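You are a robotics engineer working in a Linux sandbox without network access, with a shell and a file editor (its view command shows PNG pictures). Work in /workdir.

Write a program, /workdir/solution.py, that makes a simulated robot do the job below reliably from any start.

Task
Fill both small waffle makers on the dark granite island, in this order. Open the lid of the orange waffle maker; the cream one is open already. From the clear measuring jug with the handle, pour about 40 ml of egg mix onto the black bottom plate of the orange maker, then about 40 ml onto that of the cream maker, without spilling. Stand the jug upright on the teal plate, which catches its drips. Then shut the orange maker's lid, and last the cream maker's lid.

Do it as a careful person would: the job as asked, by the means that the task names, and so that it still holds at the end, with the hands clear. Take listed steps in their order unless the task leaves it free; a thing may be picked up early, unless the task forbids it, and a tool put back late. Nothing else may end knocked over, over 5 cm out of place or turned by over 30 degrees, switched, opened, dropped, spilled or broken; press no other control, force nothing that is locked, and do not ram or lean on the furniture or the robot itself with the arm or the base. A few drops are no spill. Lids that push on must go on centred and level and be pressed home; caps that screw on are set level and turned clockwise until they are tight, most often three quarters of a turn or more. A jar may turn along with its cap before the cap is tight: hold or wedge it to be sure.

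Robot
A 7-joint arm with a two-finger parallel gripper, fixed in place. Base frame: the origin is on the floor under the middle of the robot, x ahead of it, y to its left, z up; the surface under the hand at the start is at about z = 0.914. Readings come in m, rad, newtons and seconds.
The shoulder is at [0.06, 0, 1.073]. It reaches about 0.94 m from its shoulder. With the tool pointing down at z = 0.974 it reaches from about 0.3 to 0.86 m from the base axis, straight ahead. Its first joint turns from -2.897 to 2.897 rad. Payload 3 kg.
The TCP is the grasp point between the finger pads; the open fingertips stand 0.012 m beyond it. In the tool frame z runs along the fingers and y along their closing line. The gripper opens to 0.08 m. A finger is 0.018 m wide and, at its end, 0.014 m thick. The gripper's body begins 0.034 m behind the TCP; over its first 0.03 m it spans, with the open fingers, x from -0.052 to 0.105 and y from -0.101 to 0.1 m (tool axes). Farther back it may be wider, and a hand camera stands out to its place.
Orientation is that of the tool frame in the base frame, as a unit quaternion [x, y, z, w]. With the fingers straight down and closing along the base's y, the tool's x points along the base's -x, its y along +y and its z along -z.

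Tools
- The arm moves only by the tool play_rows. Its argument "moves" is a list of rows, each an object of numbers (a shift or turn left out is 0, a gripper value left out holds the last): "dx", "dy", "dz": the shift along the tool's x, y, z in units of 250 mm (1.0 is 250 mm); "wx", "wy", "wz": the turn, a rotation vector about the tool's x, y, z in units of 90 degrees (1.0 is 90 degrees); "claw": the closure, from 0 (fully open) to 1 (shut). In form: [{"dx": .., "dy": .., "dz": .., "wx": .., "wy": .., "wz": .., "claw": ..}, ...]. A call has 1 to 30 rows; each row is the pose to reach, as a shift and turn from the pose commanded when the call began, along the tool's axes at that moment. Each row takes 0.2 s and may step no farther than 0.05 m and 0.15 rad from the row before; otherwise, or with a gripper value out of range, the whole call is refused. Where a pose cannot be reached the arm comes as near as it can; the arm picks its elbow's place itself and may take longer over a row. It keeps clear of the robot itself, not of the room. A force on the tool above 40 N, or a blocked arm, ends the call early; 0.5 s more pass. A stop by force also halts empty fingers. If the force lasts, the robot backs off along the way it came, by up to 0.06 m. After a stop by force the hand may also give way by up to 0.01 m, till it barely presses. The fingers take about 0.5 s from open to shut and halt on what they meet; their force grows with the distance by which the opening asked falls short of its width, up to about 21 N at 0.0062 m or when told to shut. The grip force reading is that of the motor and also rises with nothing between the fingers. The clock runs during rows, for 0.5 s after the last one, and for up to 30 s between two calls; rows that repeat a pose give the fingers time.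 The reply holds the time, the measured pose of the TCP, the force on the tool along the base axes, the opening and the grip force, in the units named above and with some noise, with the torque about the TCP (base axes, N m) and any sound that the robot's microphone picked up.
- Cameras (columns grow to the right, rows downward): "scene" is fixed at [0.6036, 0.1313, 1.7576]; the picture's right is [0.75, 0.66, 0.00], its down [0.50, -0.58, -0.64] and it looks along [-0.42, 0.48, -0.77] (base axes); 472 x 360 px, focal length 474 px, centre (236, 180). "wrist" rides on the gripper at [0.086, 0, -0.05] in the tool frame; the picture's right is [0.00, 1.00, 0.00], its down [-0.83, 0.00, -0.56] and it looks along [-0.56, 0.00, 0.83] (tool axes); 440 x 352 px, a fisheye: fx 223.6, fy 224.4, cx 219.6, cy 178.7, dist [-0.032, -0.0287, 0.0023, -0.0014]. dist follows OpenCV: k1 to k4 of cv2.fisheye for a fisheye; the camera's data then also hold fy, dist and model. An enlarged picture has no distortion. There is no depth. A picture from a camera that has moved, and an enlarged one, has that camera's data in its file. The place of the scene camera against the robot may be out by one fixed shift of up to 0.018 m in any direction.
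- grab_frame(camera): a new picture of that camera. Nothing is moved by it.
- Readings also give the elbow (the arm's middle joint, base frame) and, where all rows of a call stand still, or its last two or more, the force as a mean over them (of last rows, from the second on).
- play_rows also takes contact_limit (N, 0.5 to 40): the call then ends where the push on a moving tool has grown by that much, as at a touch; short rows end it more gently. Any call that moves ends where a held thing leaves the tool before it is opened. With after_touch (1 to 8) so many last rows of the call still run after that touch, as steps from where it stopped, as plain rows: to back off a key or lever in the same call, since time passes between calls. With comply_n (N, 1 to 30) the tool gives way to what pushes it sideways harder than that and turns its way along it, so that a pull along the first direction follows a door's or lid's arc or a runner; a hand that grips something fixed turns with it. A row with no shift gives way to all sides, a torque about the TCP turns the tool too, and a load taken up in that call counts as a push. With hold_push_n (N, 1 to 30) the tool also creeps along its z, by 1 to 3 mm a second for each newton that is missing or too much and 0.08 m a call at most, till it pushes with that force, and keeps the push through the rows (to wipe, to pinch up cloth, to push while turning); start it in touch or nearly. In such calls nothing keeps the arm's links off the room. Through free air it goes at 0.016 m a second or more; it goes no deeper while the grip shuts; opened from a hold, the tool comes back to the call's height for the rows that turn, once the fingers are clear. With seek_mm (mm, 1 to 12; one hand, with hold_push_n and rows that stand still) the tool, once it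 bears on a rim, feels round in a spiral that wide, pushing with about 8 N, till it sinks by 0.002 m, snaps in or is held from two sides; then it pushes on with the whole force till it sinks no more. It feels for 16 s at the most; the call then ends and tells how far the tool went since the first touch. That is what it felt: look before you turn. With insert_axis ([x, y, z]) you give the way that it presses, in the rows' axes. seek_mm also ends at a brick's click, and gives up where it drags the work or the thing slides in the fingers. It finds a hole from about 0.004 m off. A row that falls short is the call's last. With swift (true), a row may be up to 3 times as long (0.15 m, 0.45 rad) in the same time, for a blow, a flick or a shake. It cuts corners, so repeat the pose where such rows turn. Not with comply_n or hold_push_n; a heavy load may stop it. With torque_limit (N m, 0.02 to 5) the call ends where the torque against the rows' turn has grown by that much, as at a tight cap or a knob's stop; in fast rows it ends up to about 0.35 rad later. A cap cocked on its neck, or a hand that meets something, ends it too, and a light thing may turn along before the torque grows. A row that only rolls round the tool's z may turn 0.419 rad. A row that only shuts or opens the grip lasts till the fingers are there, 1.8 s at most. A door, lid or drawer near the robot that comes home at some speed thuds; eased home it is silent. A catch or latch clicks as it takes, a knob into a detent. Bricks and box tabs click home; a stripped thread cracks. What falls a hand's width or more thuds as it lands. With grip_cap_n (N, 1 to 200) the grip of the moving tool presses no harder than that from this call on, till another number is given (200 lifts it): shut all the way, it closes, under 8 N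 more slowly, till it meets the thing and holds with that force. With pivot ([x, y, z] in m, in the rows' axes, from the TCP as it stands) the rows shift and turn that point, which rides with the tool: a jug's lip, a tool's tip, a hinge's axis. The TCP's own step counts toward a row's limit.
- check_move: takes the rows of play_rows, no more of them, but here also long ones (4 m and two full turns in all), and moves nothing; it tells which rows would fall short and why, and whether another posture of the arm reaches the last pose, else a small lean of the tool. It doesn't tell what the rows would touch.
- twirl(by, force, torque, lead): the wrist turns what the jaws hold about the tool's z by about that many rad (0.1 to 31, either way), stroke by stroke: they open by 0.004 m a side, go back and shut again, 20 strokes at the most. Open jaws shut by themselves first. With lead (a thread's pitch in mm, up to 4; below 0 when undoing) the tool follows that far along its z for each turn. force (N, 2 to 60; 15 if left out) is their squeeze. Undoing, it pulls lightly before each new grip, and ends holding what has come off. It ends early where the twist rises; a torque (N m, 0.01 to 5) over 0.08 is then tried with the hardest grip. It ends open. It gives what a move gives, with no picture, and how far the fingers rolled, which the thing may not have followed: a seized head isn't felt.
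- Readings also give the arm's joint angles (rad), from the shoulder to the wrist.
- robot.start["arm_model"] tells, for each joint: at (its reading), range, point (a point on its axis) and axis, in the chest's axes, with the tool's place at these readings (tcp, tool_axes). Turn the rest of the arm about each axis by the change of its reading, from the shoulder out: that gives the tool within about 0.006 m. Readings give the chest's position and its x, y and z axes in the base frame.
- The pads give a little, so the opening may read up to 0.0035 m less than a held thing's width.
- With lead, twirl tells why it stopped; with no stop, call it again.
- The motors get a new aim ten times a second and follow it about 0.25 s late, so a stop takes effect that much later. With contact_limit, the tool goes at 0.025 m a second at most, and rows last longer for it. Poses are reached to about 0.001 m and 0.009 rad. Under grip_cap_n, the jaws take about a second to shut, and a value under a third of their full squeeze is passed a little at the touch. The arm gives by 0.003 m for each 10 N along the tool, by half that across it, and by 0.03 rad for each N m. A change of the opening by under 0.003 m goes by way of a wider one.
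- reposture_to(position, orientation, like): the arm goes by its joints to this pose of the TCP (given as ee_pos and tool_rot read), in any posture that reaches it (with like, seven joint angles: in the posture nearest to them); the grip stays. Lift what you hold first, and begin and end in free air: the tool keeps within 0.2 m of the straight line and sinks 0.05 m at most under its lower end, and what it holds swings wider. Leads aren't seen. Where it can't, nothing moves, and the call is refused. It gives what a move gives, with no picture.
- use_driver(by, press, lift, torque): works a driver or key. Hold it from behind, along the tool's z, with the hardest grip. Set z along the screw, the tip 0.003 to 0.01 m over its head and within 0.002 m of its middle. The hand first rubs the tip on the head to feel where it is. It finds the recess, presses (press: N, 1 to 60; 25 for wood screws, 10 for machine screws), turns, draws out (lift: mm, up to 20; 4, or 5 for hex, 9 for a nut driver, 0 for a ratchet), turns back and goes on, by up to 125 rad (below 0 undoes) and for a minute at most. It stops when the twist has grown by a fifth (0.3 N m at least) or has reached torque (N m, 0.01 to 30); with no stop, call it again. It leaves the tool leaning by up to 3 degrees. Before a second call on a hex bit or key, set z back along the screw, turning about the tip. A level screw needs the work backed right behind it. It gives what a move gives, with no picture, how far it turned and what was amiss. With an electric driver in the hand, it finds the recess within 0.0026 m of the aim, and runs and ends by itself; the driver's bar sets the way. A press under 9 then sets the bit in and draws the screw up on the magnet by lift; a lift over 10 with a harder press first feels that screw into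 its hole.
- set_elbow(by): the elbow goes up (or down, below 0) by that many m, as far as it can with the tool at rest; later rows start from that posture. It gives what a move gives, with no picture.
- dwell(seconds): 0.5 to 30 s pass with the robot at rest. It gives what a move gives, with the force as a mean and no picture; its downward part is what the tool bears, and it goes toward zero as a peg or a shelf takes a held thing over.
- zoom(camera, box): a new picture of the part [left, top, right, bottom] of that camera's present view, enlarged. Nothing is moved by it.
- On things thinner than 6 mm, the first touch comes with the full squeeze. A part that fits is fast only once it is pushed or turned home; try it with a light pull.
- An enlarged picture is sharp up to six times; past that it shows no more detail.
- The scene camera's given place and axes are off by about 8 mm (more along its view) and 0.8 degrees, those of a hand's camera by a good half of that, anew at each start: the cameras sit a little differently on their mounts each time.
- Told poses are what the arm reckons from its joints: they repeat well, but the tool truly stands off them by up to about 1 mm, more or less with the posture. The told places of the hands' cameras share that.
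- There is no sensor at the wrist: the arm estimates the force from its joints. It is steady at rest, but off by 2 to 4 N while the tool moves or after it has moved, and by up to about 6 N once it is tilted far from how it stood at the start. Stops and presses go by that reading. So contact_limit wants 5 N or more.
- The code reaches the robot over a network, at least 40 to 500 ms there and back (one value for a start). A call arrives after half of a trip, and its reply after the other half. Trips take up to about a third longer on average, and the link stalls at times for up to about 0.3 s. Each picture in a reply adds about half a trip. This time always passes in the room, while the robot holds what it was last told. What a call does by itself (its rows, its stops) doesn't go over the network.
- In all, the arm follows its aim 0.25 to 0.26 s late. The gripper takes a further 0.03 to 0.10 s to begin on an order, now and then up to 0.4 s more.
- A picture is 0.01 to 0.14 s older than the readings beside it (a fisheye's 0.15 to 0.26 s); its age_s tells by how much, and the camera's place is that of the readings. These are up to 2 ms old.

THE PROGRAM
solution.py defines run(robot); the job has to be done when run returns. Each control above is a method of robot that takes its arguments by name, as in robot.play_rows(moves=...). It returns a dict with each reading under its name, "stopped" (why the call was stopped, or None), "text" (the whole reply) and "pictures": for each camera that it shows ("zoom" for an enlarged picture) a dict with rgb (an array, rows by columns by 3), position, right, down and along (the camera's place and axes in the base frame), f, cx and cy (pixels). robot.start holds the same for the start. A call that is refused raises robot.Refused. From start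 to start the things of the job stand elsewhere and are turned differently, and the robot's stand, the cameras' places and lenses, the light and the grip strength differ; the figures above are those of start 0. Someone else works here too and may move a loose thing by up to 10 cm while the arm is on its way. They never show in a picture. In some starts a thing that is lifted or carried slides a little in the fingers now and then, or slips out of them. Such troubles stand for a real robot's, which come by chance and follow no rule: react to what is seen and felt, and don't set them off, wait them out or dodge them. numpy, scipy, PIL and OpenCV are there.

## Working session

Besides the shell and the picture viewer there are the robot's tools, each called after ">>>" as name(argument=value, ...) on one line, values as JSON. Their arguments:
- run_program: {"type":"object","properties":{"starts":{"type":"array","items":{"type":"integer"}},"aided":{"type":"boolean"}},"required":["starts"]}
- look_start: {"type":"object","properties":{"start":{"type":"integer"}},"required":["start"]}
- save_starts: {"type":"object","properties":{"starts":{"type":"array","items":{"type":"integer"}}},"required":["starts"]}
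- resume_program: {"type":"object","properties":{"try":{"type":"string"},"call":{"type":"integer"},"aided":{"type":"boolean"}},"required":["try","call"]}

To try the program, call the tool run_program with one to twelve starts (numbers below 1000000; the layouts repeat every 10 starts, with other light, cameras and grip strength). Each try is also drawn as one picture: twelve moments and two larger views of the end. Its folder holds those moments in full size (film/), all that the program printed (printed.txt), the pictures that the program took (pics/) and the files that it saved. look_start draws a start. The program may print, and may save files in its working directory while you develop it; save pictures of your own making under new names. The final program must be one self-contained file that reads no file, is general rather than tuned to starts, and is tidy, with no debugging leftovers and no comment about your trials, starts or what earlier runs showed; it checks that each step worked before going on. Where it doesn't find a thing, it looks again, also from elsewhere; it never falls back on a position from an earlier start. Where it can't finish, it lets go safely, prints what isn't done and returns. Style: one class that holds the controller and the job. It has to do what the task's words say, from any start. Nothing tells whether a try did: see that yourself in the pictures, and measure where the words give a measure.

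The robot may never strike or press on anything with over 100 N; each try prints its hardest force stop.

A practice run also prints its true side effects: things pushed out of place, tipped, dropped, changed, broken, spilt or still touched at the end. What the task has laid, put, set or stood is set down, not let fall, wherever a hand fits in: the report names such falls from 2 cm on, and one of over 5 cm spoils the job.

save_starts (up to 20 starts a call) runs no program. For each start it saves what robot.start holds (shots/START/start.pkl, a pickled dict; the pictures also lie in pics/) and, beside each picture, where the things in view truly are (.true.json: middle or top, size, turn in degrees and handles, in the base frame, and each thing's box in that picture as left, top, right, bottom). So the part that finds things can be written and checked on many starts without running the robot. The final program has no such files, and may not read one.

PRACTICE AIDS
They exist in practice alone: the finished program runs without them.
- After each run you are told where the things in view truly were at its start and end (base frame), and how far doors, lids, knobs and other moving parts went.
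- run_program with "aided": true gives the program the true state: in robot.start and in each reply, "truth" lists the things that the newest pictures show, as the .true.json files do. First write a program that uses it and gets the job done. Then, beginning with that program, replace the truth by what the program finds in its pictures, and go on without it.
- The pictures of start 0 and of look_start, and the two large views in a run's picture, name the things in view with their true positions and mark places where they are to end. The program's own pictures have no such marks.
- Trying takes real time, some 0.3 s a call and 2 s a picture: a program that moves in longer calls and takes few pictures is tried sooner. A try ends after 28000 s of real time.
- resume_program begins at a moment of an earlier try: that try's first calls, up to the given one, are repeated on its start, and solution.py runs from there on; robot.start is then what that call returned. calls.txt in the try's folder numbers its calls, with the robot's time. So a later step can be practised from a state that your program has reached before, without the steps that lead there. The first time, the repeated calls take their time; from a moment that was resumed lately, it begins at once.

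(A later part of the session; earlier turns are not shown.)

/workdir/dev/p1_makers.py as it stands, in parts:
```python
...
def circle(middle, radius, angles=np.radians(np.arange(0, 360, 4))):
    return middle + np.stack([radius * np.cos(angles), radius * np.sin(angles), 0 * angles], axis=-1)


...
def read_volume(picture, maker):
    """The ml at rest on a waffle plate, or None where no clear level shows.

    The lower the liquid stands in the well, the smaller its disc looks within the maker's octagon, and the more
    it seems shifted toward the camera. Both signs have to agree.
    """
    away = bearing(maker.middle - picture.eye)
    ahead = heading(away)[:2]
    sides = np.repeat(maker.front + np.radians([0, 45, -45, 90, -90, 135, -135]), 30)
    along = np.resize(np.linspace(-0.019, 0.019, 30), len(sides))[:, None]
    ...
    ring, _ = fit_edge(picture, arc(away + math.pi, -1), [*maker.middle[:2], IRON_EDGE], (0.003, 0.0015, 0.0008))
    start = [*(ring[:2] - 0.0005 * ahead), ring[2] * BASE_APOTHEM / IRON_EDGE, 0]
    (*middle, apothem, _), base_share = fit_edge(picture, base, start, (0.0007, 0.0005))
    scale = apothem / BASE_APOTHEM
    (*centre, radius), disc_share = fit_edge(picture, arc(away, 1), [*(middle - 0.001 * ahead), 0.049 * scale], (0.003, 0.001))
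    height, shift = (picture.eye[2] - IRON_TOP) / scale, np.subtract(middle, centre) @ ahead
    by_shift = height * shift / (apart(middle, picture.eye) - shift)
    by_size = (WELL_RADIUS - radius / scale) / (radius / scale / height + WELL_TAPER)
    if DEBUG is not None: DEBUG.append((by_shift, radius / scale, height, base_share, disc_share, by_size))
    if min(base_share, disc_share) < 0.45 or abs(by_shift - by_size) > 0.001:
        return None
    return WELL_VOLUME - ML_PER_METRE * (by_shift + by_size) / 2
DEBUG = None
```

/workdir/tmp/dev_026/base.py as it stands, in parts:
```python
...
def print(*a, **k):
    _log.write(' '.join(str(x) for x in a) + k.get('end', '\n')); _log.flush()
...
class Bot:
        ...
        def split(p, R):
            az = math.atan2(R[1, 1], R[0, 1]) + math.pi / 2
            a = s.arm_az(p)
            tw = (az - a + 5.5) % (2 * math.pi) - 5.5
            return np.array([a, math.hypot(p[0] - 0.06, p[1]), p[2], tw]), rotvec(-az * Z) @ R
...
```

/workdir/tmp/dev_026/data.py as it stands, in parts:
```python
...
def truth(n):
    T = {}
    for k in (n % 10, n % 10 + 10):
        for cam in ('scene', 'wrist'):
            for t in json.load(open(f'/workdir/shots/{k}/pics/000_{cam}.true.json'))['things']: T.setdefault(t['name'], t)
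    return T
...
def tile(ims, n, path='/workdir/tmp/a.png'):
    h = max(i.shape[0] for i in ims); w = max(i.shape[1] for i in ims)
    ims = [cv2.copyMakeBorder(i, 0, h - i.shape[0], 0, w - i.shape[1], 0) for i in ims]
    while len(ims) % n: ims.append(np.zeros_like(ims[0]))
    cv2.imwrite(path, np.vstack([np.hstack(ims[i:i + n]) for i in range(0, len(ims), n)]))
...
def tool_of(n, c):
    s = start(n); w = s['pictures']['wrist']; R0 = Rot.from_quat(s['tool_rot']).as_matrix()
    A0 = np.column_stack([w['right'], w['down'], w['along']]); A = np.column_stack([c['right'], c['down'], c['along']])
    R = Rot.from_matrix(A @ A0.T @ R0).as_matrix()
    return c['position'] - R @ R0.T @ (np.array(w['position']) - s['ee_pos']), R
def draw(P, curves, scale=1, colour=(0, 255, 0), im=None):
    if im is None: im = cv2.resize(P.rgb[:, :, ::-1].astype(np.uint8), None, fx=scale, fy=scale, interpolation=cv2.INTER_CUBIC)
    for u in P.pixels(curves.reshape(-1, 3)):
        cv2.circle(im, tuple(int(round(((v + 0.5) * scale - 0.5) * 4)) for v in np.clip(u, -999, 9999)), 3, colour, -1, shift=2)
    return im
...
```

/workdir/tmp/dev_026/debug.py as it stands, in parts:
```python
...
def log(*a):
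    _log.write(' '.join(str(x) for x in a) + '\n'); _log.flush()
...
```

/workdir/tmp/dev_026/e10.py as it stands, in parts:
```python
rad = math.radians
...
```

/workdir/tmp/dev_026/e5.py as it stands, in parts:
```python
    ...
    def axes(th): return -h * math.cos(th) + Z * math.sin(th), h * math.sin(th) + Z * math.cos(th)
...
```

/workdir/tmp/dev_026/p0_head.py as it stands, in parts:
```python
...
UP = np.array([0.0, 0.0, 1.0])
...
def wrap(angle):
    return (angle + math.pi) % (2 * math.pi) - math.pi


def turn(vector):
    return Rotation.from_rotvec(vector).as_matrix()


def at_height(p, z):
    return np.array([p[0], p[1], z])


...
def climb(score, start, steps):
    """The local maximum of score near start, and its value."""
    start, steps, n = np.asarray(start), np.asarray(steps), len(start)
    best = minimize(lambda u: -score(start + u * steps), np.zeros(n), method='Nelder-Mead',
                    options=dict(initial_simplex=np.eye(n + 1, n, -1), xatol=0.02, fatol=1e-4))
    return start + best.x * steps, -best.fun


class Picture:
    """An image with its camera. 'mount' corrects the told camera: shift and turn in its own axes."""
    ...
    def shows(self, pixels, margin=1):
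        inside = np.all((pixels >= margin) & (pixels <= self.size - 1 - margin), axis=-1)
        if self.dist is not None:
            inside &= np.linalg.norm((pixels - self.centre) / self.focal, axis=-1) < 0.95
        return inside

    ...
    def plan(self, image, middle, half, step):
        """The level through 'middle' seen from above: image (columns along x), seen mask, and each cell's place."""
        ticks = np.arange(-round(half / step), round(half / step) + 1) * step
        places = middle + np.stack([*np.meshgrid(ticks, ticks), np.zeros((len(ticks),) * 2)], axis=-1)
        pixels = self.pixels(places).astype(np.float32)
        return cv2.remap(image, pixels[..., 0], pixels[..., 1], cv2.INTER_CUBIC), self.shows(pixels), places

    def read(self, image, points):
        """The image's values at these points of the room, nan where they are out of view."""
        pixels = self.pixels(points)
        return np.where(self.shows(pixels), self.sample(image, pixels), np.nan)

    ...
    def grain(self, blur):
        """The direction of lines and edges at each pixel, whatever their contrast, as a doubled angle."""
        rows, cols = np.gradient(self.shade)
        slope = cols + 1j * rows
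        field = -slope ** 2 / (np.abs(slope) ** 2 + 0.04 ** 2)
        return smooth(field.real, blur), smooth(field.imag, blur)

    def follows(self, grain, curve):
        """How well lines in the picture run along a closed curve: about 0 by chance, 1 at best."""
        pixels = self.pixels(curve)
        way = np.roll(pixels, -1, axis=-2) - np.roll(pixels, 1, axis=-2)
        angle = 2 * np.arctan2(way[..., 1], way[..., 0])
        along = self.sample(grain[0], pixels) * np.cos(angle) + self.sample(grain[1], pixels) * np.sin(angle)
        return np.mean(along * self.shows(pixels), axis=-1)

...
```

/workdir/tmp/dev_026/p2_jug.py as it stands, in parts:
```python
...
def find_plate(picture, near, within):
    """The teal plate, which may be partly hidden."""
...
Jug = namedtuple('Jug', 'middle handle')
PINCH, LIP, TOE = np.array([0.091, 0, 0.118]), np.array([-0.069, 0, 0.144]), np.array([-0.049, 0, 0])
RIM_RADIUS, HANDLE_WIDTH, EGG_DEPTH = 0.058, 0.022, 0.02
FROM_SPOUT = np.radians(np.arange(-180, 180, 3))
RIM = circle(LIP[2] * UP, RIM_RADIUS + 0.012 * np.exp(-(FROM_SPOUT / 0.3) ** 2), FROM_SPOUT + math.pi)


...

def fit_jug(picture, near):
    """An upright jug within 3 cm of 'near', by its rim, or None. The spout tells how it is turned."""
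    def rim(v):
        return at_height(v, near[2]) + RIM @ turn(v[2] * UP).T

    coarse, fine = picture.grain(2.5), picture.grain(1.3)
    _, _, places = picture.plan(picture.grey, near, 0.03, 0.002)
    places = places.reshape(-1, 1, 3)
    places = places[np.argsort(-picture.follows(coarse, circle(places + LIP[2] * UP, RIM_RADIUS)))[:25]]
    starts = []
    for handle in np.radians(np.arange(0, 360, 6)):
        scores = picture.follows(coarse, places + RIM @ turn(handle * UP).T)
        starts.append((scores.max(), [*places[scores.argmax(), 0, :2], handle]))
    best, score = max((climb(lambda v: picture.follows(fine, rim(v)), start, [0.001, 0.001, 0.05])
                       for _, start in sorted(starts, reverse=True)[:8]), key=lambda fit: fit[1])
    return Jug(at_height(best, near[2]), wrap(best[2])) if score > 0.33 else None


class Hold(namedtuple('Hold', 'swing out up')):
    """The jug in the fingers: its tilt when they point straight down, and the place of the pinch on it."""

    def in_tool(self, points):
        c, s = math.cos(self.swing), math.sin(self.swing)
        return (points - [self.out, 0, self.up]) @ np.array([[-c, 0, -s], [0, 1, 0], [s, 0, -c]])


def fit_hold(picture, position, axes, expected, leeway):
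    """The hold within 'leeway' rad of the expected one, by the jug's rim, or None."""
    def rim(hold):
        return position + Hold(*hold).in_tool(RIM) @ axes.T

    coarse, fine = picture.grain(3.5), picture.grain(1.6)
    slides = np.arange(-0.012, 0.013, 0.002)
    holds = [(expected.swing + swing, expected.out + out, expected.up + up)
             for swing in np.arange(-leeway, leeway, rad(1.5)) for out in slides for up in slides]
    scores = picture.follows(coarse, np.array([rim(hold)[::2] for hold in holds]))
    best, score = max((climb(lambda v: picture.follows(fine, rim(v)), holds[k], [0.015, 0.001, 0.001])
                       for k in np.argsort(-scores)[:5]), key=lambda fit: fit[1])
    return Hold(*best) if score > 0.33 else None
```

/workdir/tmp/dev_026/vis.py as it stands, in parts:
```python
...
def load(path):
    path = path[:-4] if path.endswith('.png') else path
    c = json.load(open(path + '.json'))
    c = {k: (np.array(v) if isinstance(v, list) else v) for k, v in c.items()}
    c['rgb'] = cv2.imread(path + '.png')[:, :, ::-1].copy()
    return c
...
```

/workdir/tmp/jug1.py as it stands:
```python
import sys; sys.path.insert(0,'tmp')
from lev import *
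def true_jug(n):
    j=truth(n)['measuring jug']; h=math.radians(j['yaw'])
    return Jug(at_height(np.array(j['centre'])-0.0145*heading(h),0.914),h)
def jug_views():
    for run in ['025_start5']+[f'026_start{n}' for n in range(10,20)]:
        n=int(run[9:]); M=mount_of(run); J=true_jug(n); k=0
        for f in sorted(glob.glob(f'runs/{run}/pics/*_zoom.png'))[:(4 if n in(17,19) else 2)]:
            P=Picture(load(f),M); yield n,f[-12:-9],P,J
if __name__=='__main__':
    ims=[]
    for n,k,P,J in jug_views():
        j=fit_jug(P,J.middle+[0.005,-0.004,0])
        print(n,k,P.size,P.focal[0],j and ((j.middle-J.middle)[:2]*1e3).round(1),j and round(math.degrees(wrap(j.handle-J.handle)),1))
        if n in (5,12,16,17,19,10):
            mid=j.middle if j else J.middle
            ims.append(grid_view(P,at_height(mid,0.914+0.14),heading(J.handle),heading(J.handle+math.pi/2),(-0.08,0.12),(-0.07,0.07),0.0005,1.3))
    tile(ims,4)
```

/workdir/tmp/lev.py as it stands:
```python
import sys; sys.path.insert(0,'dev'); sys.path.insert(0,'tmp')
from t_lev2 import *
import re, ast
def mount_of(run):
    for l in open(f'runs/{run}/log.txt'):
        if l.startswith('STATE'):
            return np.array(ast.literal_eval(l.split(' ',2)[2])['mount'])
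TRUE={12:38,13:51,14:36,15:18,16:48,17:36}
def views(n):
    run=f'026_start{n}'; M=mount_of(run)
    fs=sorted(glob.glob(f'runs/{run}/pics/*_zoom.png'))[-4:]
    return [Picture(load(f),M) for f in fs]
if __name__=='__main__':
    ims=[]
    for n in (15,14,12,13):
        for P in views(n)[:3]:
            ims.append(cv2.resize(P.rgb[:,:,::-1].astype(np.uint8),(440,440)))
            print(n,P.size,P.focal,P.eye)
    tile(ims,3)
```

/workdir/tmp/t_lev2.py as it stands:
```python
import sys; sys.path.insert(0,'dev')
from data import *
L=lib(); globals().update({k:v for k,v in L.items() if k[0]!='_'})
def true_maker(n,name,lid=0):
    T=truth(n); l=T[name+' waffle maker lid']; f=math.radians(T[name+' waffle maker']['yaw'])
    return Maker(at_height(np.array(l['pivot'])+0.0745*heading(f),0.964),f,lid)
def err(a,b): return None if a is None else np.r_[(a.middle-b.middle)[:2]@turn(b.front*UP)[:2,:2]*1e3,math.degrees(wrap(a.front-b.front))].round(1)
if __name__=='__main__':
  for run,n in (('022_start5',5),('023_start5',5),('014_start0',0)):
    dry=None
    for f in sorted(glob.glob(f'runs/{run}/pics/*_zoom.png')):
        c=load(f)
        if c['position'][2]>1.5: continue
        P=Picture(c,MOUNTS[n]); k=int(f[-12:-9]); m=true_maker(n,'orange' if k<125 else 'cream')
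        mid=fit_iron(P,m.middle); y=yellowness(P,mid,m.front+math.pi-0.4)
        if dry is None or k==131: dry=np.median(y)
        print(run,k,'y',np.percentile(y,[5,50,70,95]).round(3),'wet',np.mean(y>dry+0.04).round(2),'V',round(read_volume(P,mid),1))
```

View /workdir/tmp/a.png

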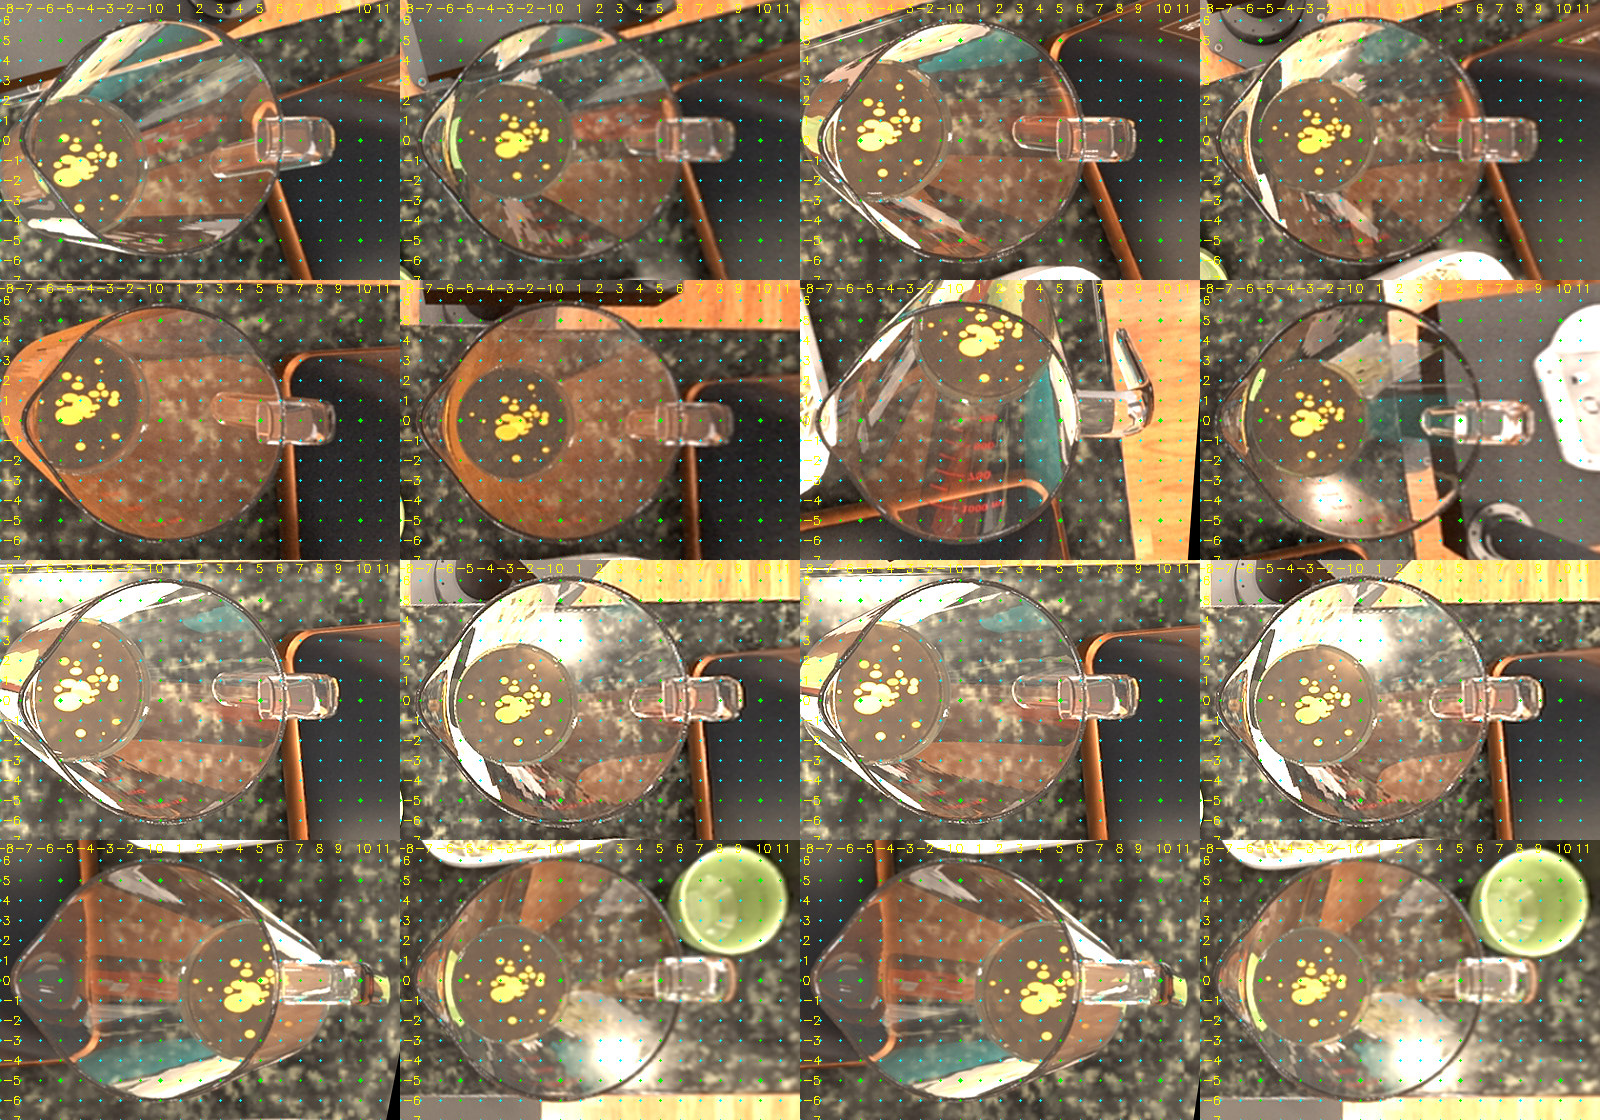

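```bash
cd /workdir; cat > tmp/jug2.py <<'EOF'
import sys; sys.path.insert(0,'tmp')
from jug1 import *
V=[(n,k,P,J,P.grain(1.3)) for n,k,P,J in jug_views() if P.focal[0]>400 or n in (16,19,18,12)]
def rim_of(p):
    b=np.exp(-np.abs(FROM_SPOUT/p[1])**p[4]); return circle(p[5]*UP,p[3]+p[0]*b,FROM_SPOUT+math.pi)-p[2]*b[:,None]*UP
mids=[fit_jug(P,J.middle).middle for n,k,P,J,g in V]
p=np.array([0.012,0.3,0.0,0.058,2,0.144])
for it in range(3):
    def total(p):
        R=rim_of([*p,0.144]); return np.mean([P.follows(g,m+R@turn(J.handle*UP).T) for (n,k,P,J,g),m in zip(V,mids)])
    print(total(p[:5]))
    p[:5],s=climb(total,p[:5],[0.001,0.03,0.002,0.0005,0.2]); print(p,s)
    R=rim_of(p)
    mids=[at_height(climb(lambda v:P.follows(g,at_height(v,.914)+R@turn(J.handle*UP).T),m[:2],[0.0005,0.0005])[0],.914) for (n,k,P,J,g),m in zip(V,mids)]
def handle_of(q):
    xs=np.linspace(0.058,q[0],12); return np.array([[x,q[1],q[2]] for x in xs]+[[x,-q[1],q[2]] for x in xs[::-1]])
def total(q): return np.mean([P.follows(g,m+handle_of([0.088,*q])@turn(J.handle*UP).T) for (n,k,P,J,g),m in zip(V,mids)])
print(climb(total,[0.0108,0.135],[0.0005,0.002]))
EOF
python3 tmp/jug2.py
```

```text
0.5186244354500252
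[ 0.012   0.3202 -0.0027  0.0581  1.781   0.144 ] 0.5258700812481933
0.5314243957329692
[ 0.012   0.3196 -0.0023  0.0581  1.8291  0.144 ] 0.5317044764641743
0.5318887904276081
[ 0.012   0.3187 -0.0023  0.0582  1.8342  0.144 ] 0.5319423884448757
(array([0.0108, 0.1322]), np.float64(0.33785724412383306))
```

```bash
cd /workdir; python3 - <<'EOF'
s=open('dev/p2_jug.py').read()
s=s.replace('''RIM = circle(LIP[2] * UP, RIM_RADIUS + 0.012 * np.exp(-(FROM_SPOUT / 0.3) ** 2), FROM_SPOUT + math.pi)
''','''SPOUT = np.exp(-(FROM_SPOUT / 0.32) ** 2)
RIM = circle((LIP[2] + 0.002 * SPOUT[:, None]) * UP, RIM_RADIUS + 0.012 * SPOUT, FROM_SPOUT + math.pi)
HANDLE_TOP = np.array([[x, side * 0.0108, 0.132] for side in (1, -1) for x in np.linspace(0.054, 0.088, 18)[::side]])
''')
a=s.index('def fit_jug'); b=s.index('class Hold')
s=s[:a]+'''def fit_jug(picture, near):
    """An upright jug within 3 cm of 'near', by its rim and its handle, or None."""
    def likeness(grain, middle, handle):
        rim, top = (picture.follows(grain, middle + curve @ turn(handle * UP).T) for curve in (RIM, HANDLE_TOP))
        return 0.8 * rim + 0.2 * top

    coarse, fine = picture.grain(2.5), picture.grain(1.3)
    _, _, places = picture.plan(picture.grey, near, 0.03, 0.002)
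    places = places.reshape(-1, 1, 3)
    places = places[np.argsort(-picture.follows(coarse, circle(places + LIP[2] * UP, RIM_RADIUS)))[:25]]
    starts = []
    for handle in np.radians(np.arange(0, 360, 3)):
        scores = likeness(coarse, places, handle)
        starts.append((scores.max(), [*places[scores.argmax(), 0, :2], handle]))
    best, score = max((climb(lambda v: likeness(fine, at_height(v, near[2]), v[2]), start, [0.001, 0.001, 0.02])
                       for _, start in sorted(starts, reverse=True)[:8]), key=lambda fit: fit[1])
    if DEBUG is not None: DEBUG.append((score, max(likeness(fine, at_height(best, near[2]), best[2] + a) for a in np.arange(0.2, 6.08, 0.02))))
    return Jug(at_height(best, near[2]), wrap(best[2])) if score > 0.3 else None


'''+s[b:]
open('dev/p2_jug.py','w').write(s)
EOF
cat > tmp/jug3.py <<'EOF'
import sys; sys.path.insert(0,'tmp')
from jug1 import *
L['DEBUG']=D=[]
for n,k,P,J in jug_views():
    t=time.time(); j=fit_jug(P,J.middle+[0.015,-0.014,0]); t=time.time()-t; d=D[-1]
    fit_jug(P,J.middle+[0.06,0.03,0])
    print(n,k,P.focal[0],j and ((j.middle-J.middle)[:2]*1e3).round(1),j and round(math.degrees(wrap(j.handle-J.handle)),1),np.round(d,2),'false %.2f'%D[-1][0],'%.1fs'%t)
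EOF
python3 tmp/jug3.py
```

```text
5 070 624.1 [-0.1 -0.1] 1.1 [0.5  0.37] false 0.15 0.2s
5 077 227.1 [-1.7 -1. ] 0.4 [0.51 0.4 ] false 0.22 0.2s
10 070 600.7 [-0.6  0.3] 0.4 [0.54 0.39] false 0.17 0.2s
10 078 213.6 [-0.3 -0.6] -0.1 [0.53 0.42] false 0.19 0.2s
11 064 605.8 [-1.9 -1.6] -1.0 [0.5  0.35] false 0.16 0.2s
11 071 210.8 [-2.1  2. ] 0.3 [0.55 0.44] false 0.15 0.2s
12 065 616.4 [ 0.5 -0.5] -1.7 [0.51 0.39] false 0.18 0.2s
12 073 228.8 [-2.2 -2.2] -1.2 [0.52 0.43] false 0.20 0.2s
13 069 612.7 [-0.4 -0.8] -0.8 [0.48 0.35] false 0.16 0.2s
13 077 225.5 [-0.8 -2.6] -0.8 [0.52 0.41] false 0.19 0.2s
14 065 618.0 [-1.   1.3] 0.8 [0.51 0.39] false 0.15 0.2s
14 073 230.1 [-0.5  1.4] 0.7 [0.46 0.37] false 0.17 0.2s
15 067 620.2 [-0.5 -0.9] 1.4 [0.5  0.37] false 0.16 0.2s
15 075 227.3 [0.6 0.1] 0.5 [0.51 0.4 ] false 0.19 0.2s
16 067 639.3 [-0.7  0.7] -0.4 [0.52 0.39] false 0.16 0.2s
16 075 233.3 [ 2.6 -2.2] -0.6 [0.53 0.42] false 0.18 0.2s
17 066 647.0 [0.4 0.9] 1.1 [0.51 0.41] false 0.18 0.2s
17 073 247.4 [3.  0.6] 1.0 [0.47 0.42] false 0.16 0.2s
17 085 647.0 [0.6 0.4] 1.0 [0.5  0.41] false 0.17 0.2s
17 093 246.1 [2.7 0.7] 0.9 [0.49 0.43] false 0.16 0.2s
18 063 617.0 [-1.1 -0.3] -0.8 [0.52 0.38] false 0.15 0.2s
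18 072 230.0 [ 0.6 -0.1] 0.2 [0.5  0.41] false 0.22 0.2s
19 066 624.6 [-1.  -0.4] -0.6 [0.47 0.35] false 0.17 0.2s
19 075 228.8 [ 0.3 -0.3] 0.4 [0.44 0.36] false 0.23 0.2s
19 088 626.3 [-1.  -0.3] -0.7 [0.48 0.35] false 0.17 0.2s
19 097 231.8 [ 0.2 -0.5] 0.8 [0.45 0.38] false 0.23 0.2s
```

```bash
cd /workdir; python3 - <<'EOF'
s=open('dev/p1_makers.py').read()
s=s.replace("    if DEBUG is not None: DEBUG.append((by_shift, radius / scale, height, base_share, disc_share, by_size))\n","").replace("DEBUG = None\n","").replace("abs(by_shift - by_size) > 0.001:","abs(by_shift - by_size) > 0.0008:")
s=s.replace('"""The ml at rest on a waffle plate, or None where no clear level shows.','"""The ml at rest on a waffle plate (below 0 on a dry one), or None where no clear level shows.')
open('dev/p1_makers.py','w').write(s)
s=open('dev/p2_jug.py').read()
s=s.replace("    if DEBUG is not None: DEBUG.append((score, max(likeness(fine, at_height(best, near[2]), best[2] + a) for a in np.arange(0.2, 6.08, 0.02))))\n","")
s=s.replace('''[s, 0, -c]])
''','''[s, 0, -c]])

    def is_sound(self):
        """Whether the pads lie well on the handle's corner."""
        return 0.079 < self.out < 0.106 and self.up < 0.134 and self.out + self.up < 0.234 and self.swing < rad(110)
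''')
a=s.index('def fit_hold')
s=s[:a]+'''def fit_hold(picture, position, axes, expected, leeway):
    """The hold within 'leeway' rad of the expected one, by the jug's rim, or None."""
    def rim(hold):
        return position + Hold(*hold).in_tool(RIM) @ axes.T

    coarse, fine = picture.grain(3.5), picture.grain(1.6)
    slides = np.arange(-0.01, 0.025, 0.002)
    holds = [(expected.swing + swing, expected.out + out, expected.up + up)
             for swing in np.arange(-leeway, leeway, rad(1.5)) for out in slides for up in slides]
    scores = picture.follows(coarse, np.array([rim(hold)[::2] for hold in holds]))
    best, score = max((climb(lambda v: picture.follows(fine, rim(v)), holds[k], [0.015, 0.001, 0.001])
                       for k in np.argsort(-scores)[:5]), key=lambda fit: fit[1])
    return Hold(*best) if score > 0.33 else None
'''
open('dev/p2_jug.py','w').write(s)
EOF
ls runs/020_start5/pics/*.png | tr '\n' ' '; sed -n '/def run/,$p' dev/e10.py | head -90
```

```text
runs/020_start5/pics/000_scene.png runs/020_start5/pics/000_wrist.png runs/020_start5/pics/004_wrist.png runs/020_start5/pics/008_wrist.png runs/020_start5/pics/016_wrist.png runs/020_start5/pics/019_wrist.png runs/020_start5/pics/021_scene.png runs/020_start5/pics/027_wrist.png runs/020_start5/pics/035_wrist.png runs/020_start5/pics/039_wrist.png runs/020_start5/pics/044_wrist.png runs/020_start5/pics/048_wrist.png runs/020_start5/pics/053_wrist.png runs/020_start5/pics/056_wrist.png runs/020_start5/pics/057_zoom.png runs/020_start5/pics/062_wrist.png runs/020_start5/pics/063_zoom.png runs/020_start5/pics/068_wrist.png runs/020_start5/pics/072_wrist.png runs/020_start5/pics/073_zoom.png runs/020_start5/pics/085_wrist.png runs/020_start5/pics/090_wrist.png runs/020_start5/pics/093_wrist.png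 runs/020_start5/pics/094_zoom.png runs/020_start5/pics/106_wrist.png runs/020_start5/pics/109_wrist.png runs/020_start5/pics/113_wrist.png runs/020_start5/pics/117_wrist.png runs/020_start5/pics/121_wrist.png runs/020_start5/pics/124_wrist.png runs/020_start5/pics/130_wrist.png runs/020_start5/pics/133_wrist.png runs/020_start5/pics/141_wrist.png runs/020_start5/pics/144_wrist.png runs/020_start5/pics/148_wrist.png runs/020_start5/pics/156_wrist.png runs/020_start5/pics/159_wrist.png def run(robot):
    try: run1(robot)
    except Exception as e: print('EXC', repr(e))
def run1(robot):
    b = Job(robot)
    O, fa = b.maker('orange'); a = b.arm_az(O)
    b.hub = np.array([0.06, 0, 0]) + 0.42 * heading(a + 0.1)
    for z in (1.36, 1.32, b.p[2]):
        try:
            if b.arm_az(b.p) < rad(93): b.go(at(b.p, z))
            break
        except robot.Refused: pass
    b.travel(at(b.hub, 1.3), ori(a + math.pi, 0)); b.elbow(); b.wrist()
    b.lid('orange', 0, 97)
    b.go(b.p - 0.15 * heading(b.arm_az(b.p)) + 0.03 * Z); b.scene()
    b.pick()
    b.pour('orange', T1); b.pour('cream', T2)
    b.place()
    b.travel(at(b.hub, 1.25), ori(a + math.pi, 0)); b.elbow(); b.wrist()
    b.lid('orange', 102, 3); b.go(b.p + 0.17 * Z); b.lid('cream', 102, 3); b.go(b.p + 0.1 * Z)
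DENSE = False; T1 = (68, 70, 71.5); T2 = (72, 74, 75)
```

```bash
cd /workdir; python3 - <<'EOF'
import sys; sys.path.insert(0,'tmp')
from lev import *
ims=[]
for n in (5,1,2):
    fs=sorted(glob.glob(f'runs/020_start{n}/pics/*_wrist.png'))
    for f in [fs[8],fs[9],fs[-10],fs[-9]]:
        im=cv2.imread(f); cv2.putText(im,f[10:],(4,14),0,0.45,(0,255,0),1); ims.append(im)
tile(ims,4)
EOF
```

```text
(no output)
```

View /workdir/tmp/a.png

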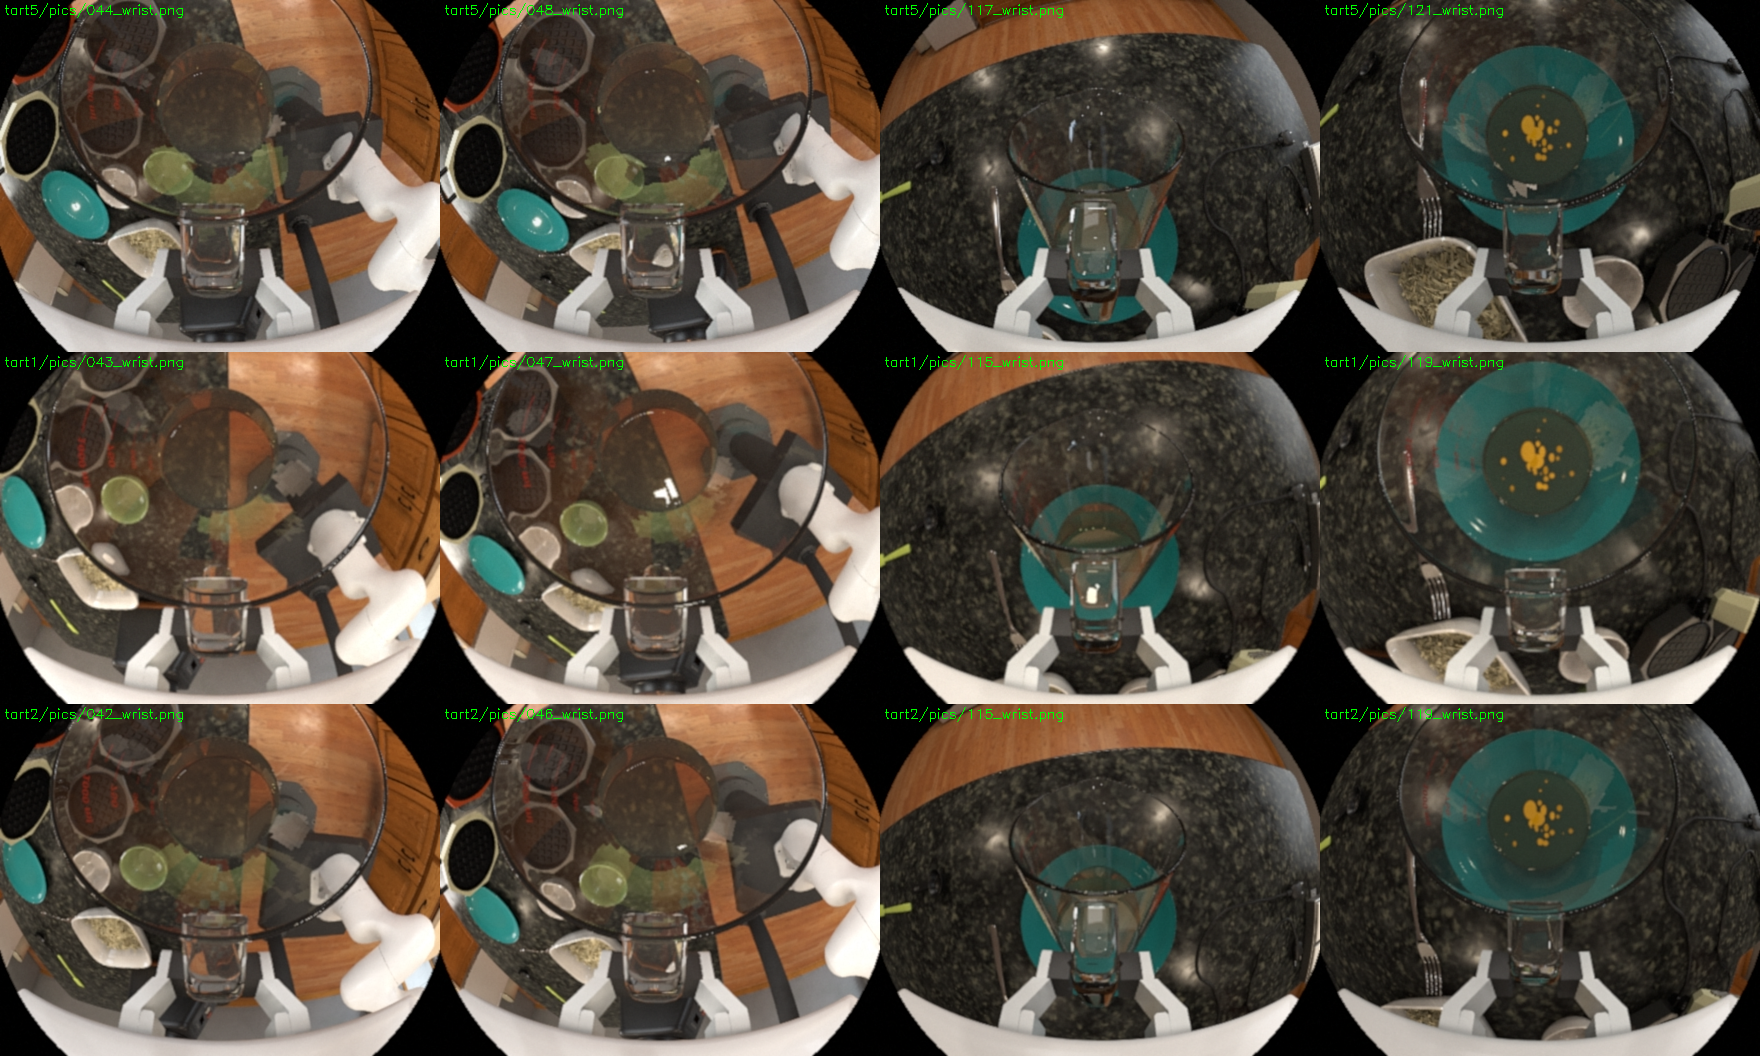

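```bash
cd /workdir; cat > tmp/hold2.py <<'EOF'
import sys; sys.path.insert(0,'tmp')
from lev import *
ims=[]
for n in (5,1,2,3,4,7,9):
    fs=sorted(glob.glob(f'runs/020_start{n}/pics/*_wrist.png'))
    for f in [fs[8]]:
        c=load(f); P=Picture(c,MOUNTS[n]); p,R=tool_of(n,c); t=time.time()
        h=fit_hold(P,p,R,Hold(rad(18),0.091,0.118),rad(22)); t=time.time()-t
        print(n,f[-13:],'z %.3f'%p[2],h and (round(math.degrees(h.swing),1),round(h.out,4),round(h.up,4),round(P.follows(P.grain(1.6),p+h.in_tool(RIM)@R.T),2)),'%.1fs'%t)
        ims.append(draw(P,p+h.in_tool(RIM)@R.T) if h else cv2.imread(f))
    T=np.array(truth(n)['side plate']['centre'])
    for f in fs[-11:-8]:
        c=load(f); P=Picture(c,MOUNTS[n]); pl=find_plate(P,T+[0.02,0.02,0],0.2)
        print('     plate',f[-13:],'eye',P.eye.round(2),pl and ((pl.middle-T)[:2]*1e3).round(1))
tile(ims,4)
EOF
python3 tmp/hold2.py; grep -h -i -m3 "phi\|hold" runs/020_start[1234579]/log.txt | cut -c1-150 | head -24
```

```text
5 044_wrist.png z 1.190 (29.9, np.float64(0.092), np.float64(0.1165), np.float64(0.37)) 0.3s
     plate 113_wrist.png eye [0.23 0.72 1.28] None
     plate 117_wrist.png eye [0.23 0.72 1.2 ] [ 1.1 -2.9]
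     plate 121_wrist.png eye [0.21 0.65 1.14] [ 0.5 -2.7]
1 043_wrist.png z 1.190 (1.5, np.float64(0.0787), np.float64(0.1462), np.float64(0.38)) 0.2s
     plate 110_wrist.png eye [0.82 0.46 1.28] [-1.6 -1.6]
     plate 115_wrist.png eye [0.82 0.46 1.2 ] [-1.8 -1.4]
     plate 119_wrist.png eye [0.75 0.42 1.13] [-0.9 -2.1]
2 042_wrist.png z 1.192 (4.0, np.float64(0.0832), np.float64(0.1459), np.float64(0.39)) 0.2s
     plate 111_wrist.png eye [0.2  0.88 1.28] [ 1.1 -1.9]
     plate 115_wrist.png eye [0.2  0.88 1.21] [ 0.3 -1.8]
     plate 119_wrist.png eye [0.19 0.8  1.14] [ 0.1 -1.9]
3 043_wrist.png z 1.190 None 0.3s
     plate 112_wrist.png eye [0.22 0.9  1.27] None
     plate 116_wrist.png eye [0.22 0.9  1.2 ] [ 0.1 -1.5]
     plate 120_wrist.png eye [0.21 0.82 1.13] [-0.1 -1.1]
4 046_wrist.png z 1.190 (30.9, np.float64(0.0886), np.float64(0.1181), np.float64(0.36)) 0.2s
     plate 116_wrist.png eye [0.23 0.74 1.28] None
     plate 120_wrist.png eye [0.24 0.74 1.2 ] [ 0.9 -1.4]
     plate 124_wrist.png eye [0.22 0.66 1.14] [ 0.7 -1.5]
7 044_wrist.png z 1.190 None 0.2s
     plate 114_wrist.png eye [0.75 0.48 1.26] None
     plate 118_wrist.png eye [0.75 0.48 1.19] [-2.  -1.3]
     plate 122_wrist.png eye [0.69 0.43 1.12] [-2.7 -0.7]
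9 043_wrist.png z 1.190 (4.6, np.float64(0.0775), np.float64(0.1473), np.float64(0.34)) 0.2s
     plate 113_wrist.png eye [0.22 0.73 1.27] None
     plate 117_wrist.png eye [0.23 0.73 1.19] [ 0.4 -1.8]
     plate 121_wrist.png eye [0.21 0.65 1.13] [-0.  -1.9]
shut t 38.9 tilt 0 phi -0.3 pinch 0.0909 0.1189 -0.0002 gap 0.0218 20.2 [ 0.6 -0.4  0.2  2.6  0.1  0.9 -1.6]
lift t 43.0 tilt 20 phi 20.3 pinch 0.0905 0.1185 0.001 gap 0.0218 20.4 [ 0.6 -0.5  0.2  2.5  0.1  1.1 -1.6]
hub t 49.4 tilt 22 phi 22.4 pinch 0.0915 0.1181 0.0004 gap 0.0218 20.8 [ 0.4 -0.5 -0.2  2.2 -0.1  1.4 -2.1]
shut t 42.3 tilt 0 phi -0.1 pinch 0.0913 0.1183 -0.0006 gap 0.022 18.5 [ 1.2 -0.4  0.6  2.6  0.3  1.  -1.6]
lift t 47.0 tilt 21 phi 20.9 pinch 0.0917 0.1181 0.0004 gap 0.022 19.1 [ 1.2 -0.5  0.5  2.5  0.3  1.1 -1.6]
hub t 54.5 tilt 23 phi 23.2 pinch 0.0919 0.1187 0.0002 gap 0.022 18.6 [ 1.  -0.4  0.   2.2  0.   1.4 -2.2]
shut t 42.0 tilt 0 phi 0.1 pinch 0.0909 0.1174 0.0001 gap 0.0219 20.3 [ 1.4 -0.2  0.3  2.4  0.1  0.9 -1.5]
lift t 46.8 tilt 23 phi 23.1 pinch 0.0916 0.1187 0.0006 gap 0.0219 20.3 [ 1.4 -0.3  0.3  2.3  0.1  1.1 -1.5]
hub t 54.5 tilt 23 phi 23.1 pinch 0.0913 0.1185 -0.0 gap 0.0219 20.5 [ 1.2 -0.4 -0.1  2.2 -0.1  1.4 -2. ]
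shut t 49.6 tilt 0 phi 0.0 pinch 0.0898 0.1191 0.0002 gap 0.022 18.7 [ 1.2 -0.7  0.5  2.7  0.4  1.1 -1.7]
lift t 54.9 tilt 20 phi 19.8 pinch 0.0903 0.1179 0.0008 gap 0.022 21.4 [ 1.2 -0.8  0.5  2.6  0.3  1.2 -1.7]
hub t 64.2 tilt 31 phi 31.0 pinch 0.0901 0.1191 0.0004 gap 0.022 21.2 [ 0.9 -0.4 -0.   2.2 -0.   1.4 -2.2]
shut t 43.0 tilt 0 phi 0.1 pinch 0.0908 0.1187 0.0003 gap 0.022 19.7 [ 1.4 -0.6  0.3  2.7  0.2  1.  -1.4]
lift t 47.6 tilt 28 phi 28.1 pinch 0.0903 0.1203 0.0003 gap 0.022 20.2 [ 1.4 -0.7  0.3  2.6  0.2  1.2 -1.4]
hub t 55.7 tilt 29 phi 29.1 pinch 0.0921 0.1197 -0.0004 gap 0.022 19.7 [ 1.1 -0.5 -0.2  2.2 -0.1  1.4 -1.9]
shut t 43.9 tilt 0 phi -0.2 pinch 0.091 0.1187 -0.0004 gap 0.022 17.3 [ 0.6 -0.6  0.3  2.7  0.2  1.  -1.6]
lift t 48.6 tilt 17 phi 16.9 pinch 0.0908 0.1189 0.0006 gap 0.022 21.6 [ 0.6 -0.6  0.3  2.6  0.2  1.2 -1.6]
hub t 56.5 tilt 20 phi 20.3 pinch 0.0909 0.119 0.001 gap 0.022 21.1 [ 0.4 -0.5 -0.2  2.2 -0.1  1.4 -2.1]
shut t 38.2 tilt 0 phi 0.3 pinch 0.0907 0.1179 0.0008 gap 0.0218 19.6 [ 1.1 -0.5  0.2  2.7  0.1  1.   1.2]
lift t 42.9 tilt 24 phi 23.8 pinch 0.0914 0.1185 0.0 gap 0.0221 19.5 [ 1.1 -0.6  0.1  2.6  0.1  1.1  1.2]
hub t 48.8 tilt 26 phi 25.8 pinch 0.0918 0.118 0.0008 gap 0.0218 20.0 [ 1.  -0.4 -0.1  2.2 -0.   1.4  0.9]
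```

View /workdir/tmp/a.png

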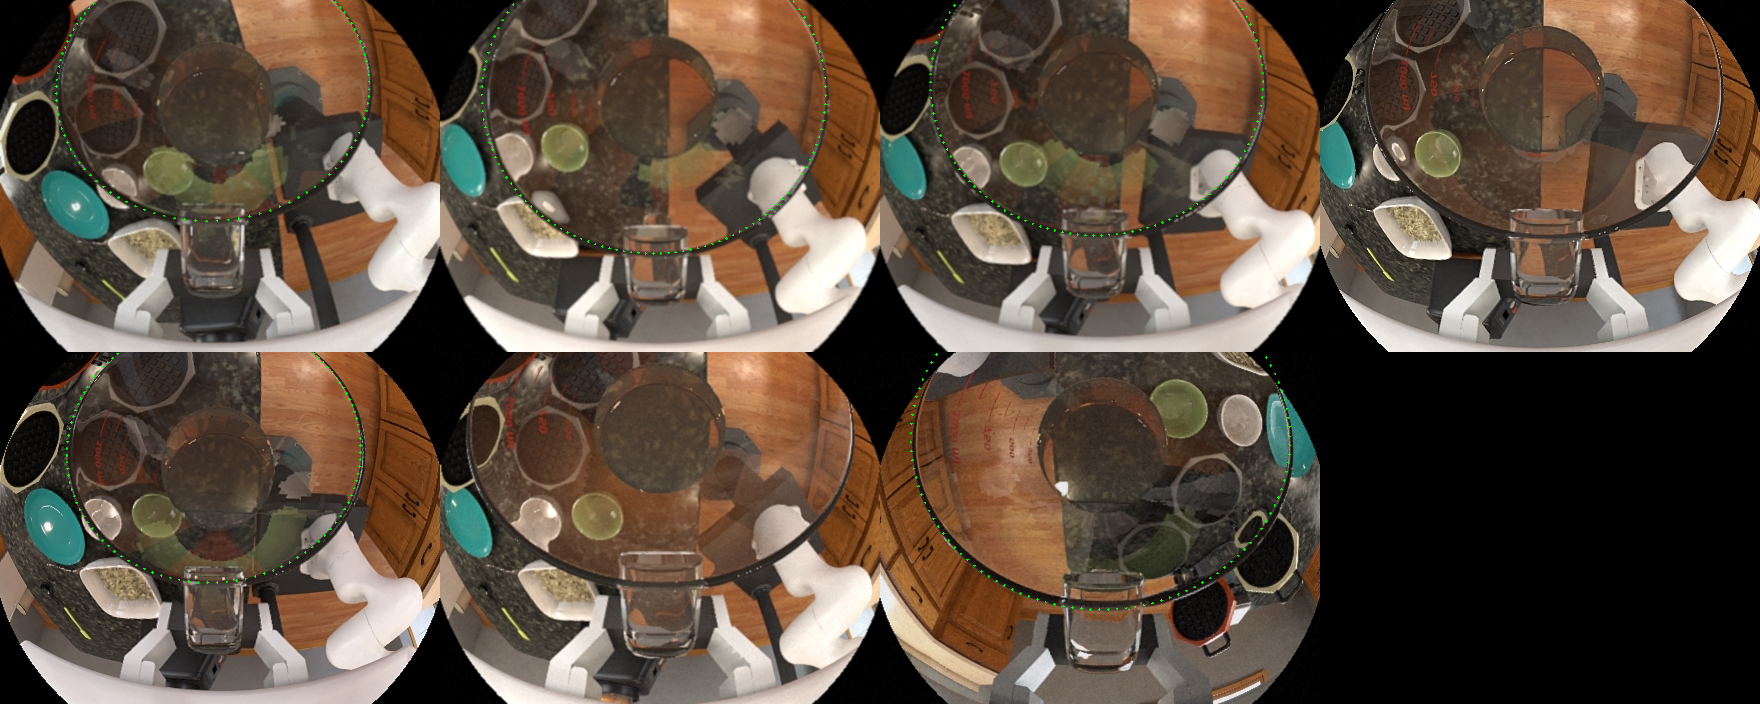

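```bash
cd /workdir; cat > tmp/hold3.py <<'EOF'
import sys; sys.path.insert(0,'tmp')
from lev import *
ims=[]
V=[]
for n in (5,1,2,3,4,7,9):
    fs=sorted(glob.glob(f'runs/020_start{n}/pics/*_wrist.png'))
    l=[x for x in open(f'runs/020_start{n}/log.txt') if x.startswith('hub')][0].split()
    H=Hold(rad(float(l[6])),float(l[8]),float(l[9]))
    c=load(fs[8]); P=Picture(c,MOUNTS[n]); p,R=tool_of(n,c); g=P.grain(1.6)
    v,s=climb(lambda v:P.follows(g,p+Hold(*v).in_tool(RIM)@R.T),H,[0.015,0.001,0.001]); h=Hold(*v)
    v,s2=climb(lambda v:P.follows(g,p+Hold(*v).in_tool(RIM)@R.T),[H.swing-0.36,0.08,0.146],[0.015,0.001,0.001]); h2=Hold(*v)
    f=lambda h:'%.1f %.4f %.4f'%(math.degrees(h.swing),h.out,h.up)
    out=[n,'true',f(H),'|',f(h),'%.2f'%s,'|',f(h2),'%.2f'%s2]
    for cv in (HANDLE_TOP,circle(0.0*UP,0.049),circle(0.006*UP,0.046),circle(0.01*UP,0.044)):
        out+=['(%.2f %.2f)'%tuple(P.follows(P.grain(2.0),p+x.in_tool(cv)@R.T) for x in (h,h2))]
    print(*out); V.append((P,p,R,H,g))
    im=draw(P,p+H.in_tool(np.r_[RIM[::3],HANDLE_TOP[::2],circle(0*UP,0.049)[::4]])@R.T,scale=1.5); ims.append(im)
tile(ims[:4],2)
for z in (0,0.004,0.008,0.012):
    print(z,[round(np.mean([P.follows(g,p+H.in_tool(circle(z*UP,r))@R.T) for P,p,R,H,g in V]),2) for r in np.arange(0.038,0.053,0.002)])
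EOF
python3 tmp/hold3.py | sed 's/np.float64//g'
```

```text
5 true 29.1 0.0921 0.1197 | 27.3 0.0921 0.1209 0.37 | -3.4 0.0724 0.1655 0.39 (0.26 0.03) (0.16 0.01) (0.13 -0.02) (0.11 -0.03)
1 true 22.4 0.0915 0.1181 | 16.0 0.0888 0.1262 0.34 | 3.6 0.0795 0.1444 0.38 (0.26 -0.00) (0.02 0.03) (0.02 0.04) (0.02 0.04)
2 true 23.2 0.0919 0.1187 | 19.5 0.0923 0.1222 0.36 | 0.9 0.0800 0.1502 0.40 (0.28 -0.02) (0.08 0.08) (0.05 0.07) (0.04 0.05)
3 true 23.1 0.0913 0.1185 | 23.9 0.0918 0.1162 0.31 | 2.5 0.0809 0.1474 0.32 (0.30 0.01) (0.24 0.01) (0.21 0.01) (0.15 0.00)
4 true 31.0 0.0901 0.1191 | 30.8 0.0887 0.1181 0.36 | 10.8 0.0836 0.1466 0.33 (0.20 0.14) (0.23 0.01) (0.22 0.03) (0.19 0.04)
7 true 20.3 0.0909 0.1190 | 5.5 0.0882 0.1355 0.24 | -2.1 0.0790 0.1475 0.27 (0.07 -0.02) (0.04 -0.01) (0.06 0.00) (0.06 0.01)
9 true 25.8 0.0918 0.1180 | 18.0 0.0887 0.1282 0.30 | 4.5 0.0775 0.1474 0.34 (0.19 -0.04) (0.02 0.05) (0.02 0.04) (0.04 0.03)
0 [(-0.0), (0.01), (0.04), (0.07), (0.12), (0.19), (0.25), (0.21)]
0.004 [(0.0), (0.02), (0.04), (0.08), (0.15), (0.25), (0.25), (0.15)]
0.008 [(0.01), (0.03), (0.05), (0.11), (0.2), (0.28), (0.21), (0.1)]
0.012 [(0.02), (0.04), (0.07), (0.16), (0.25), (0.25), (0.14), (0.07)]
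```

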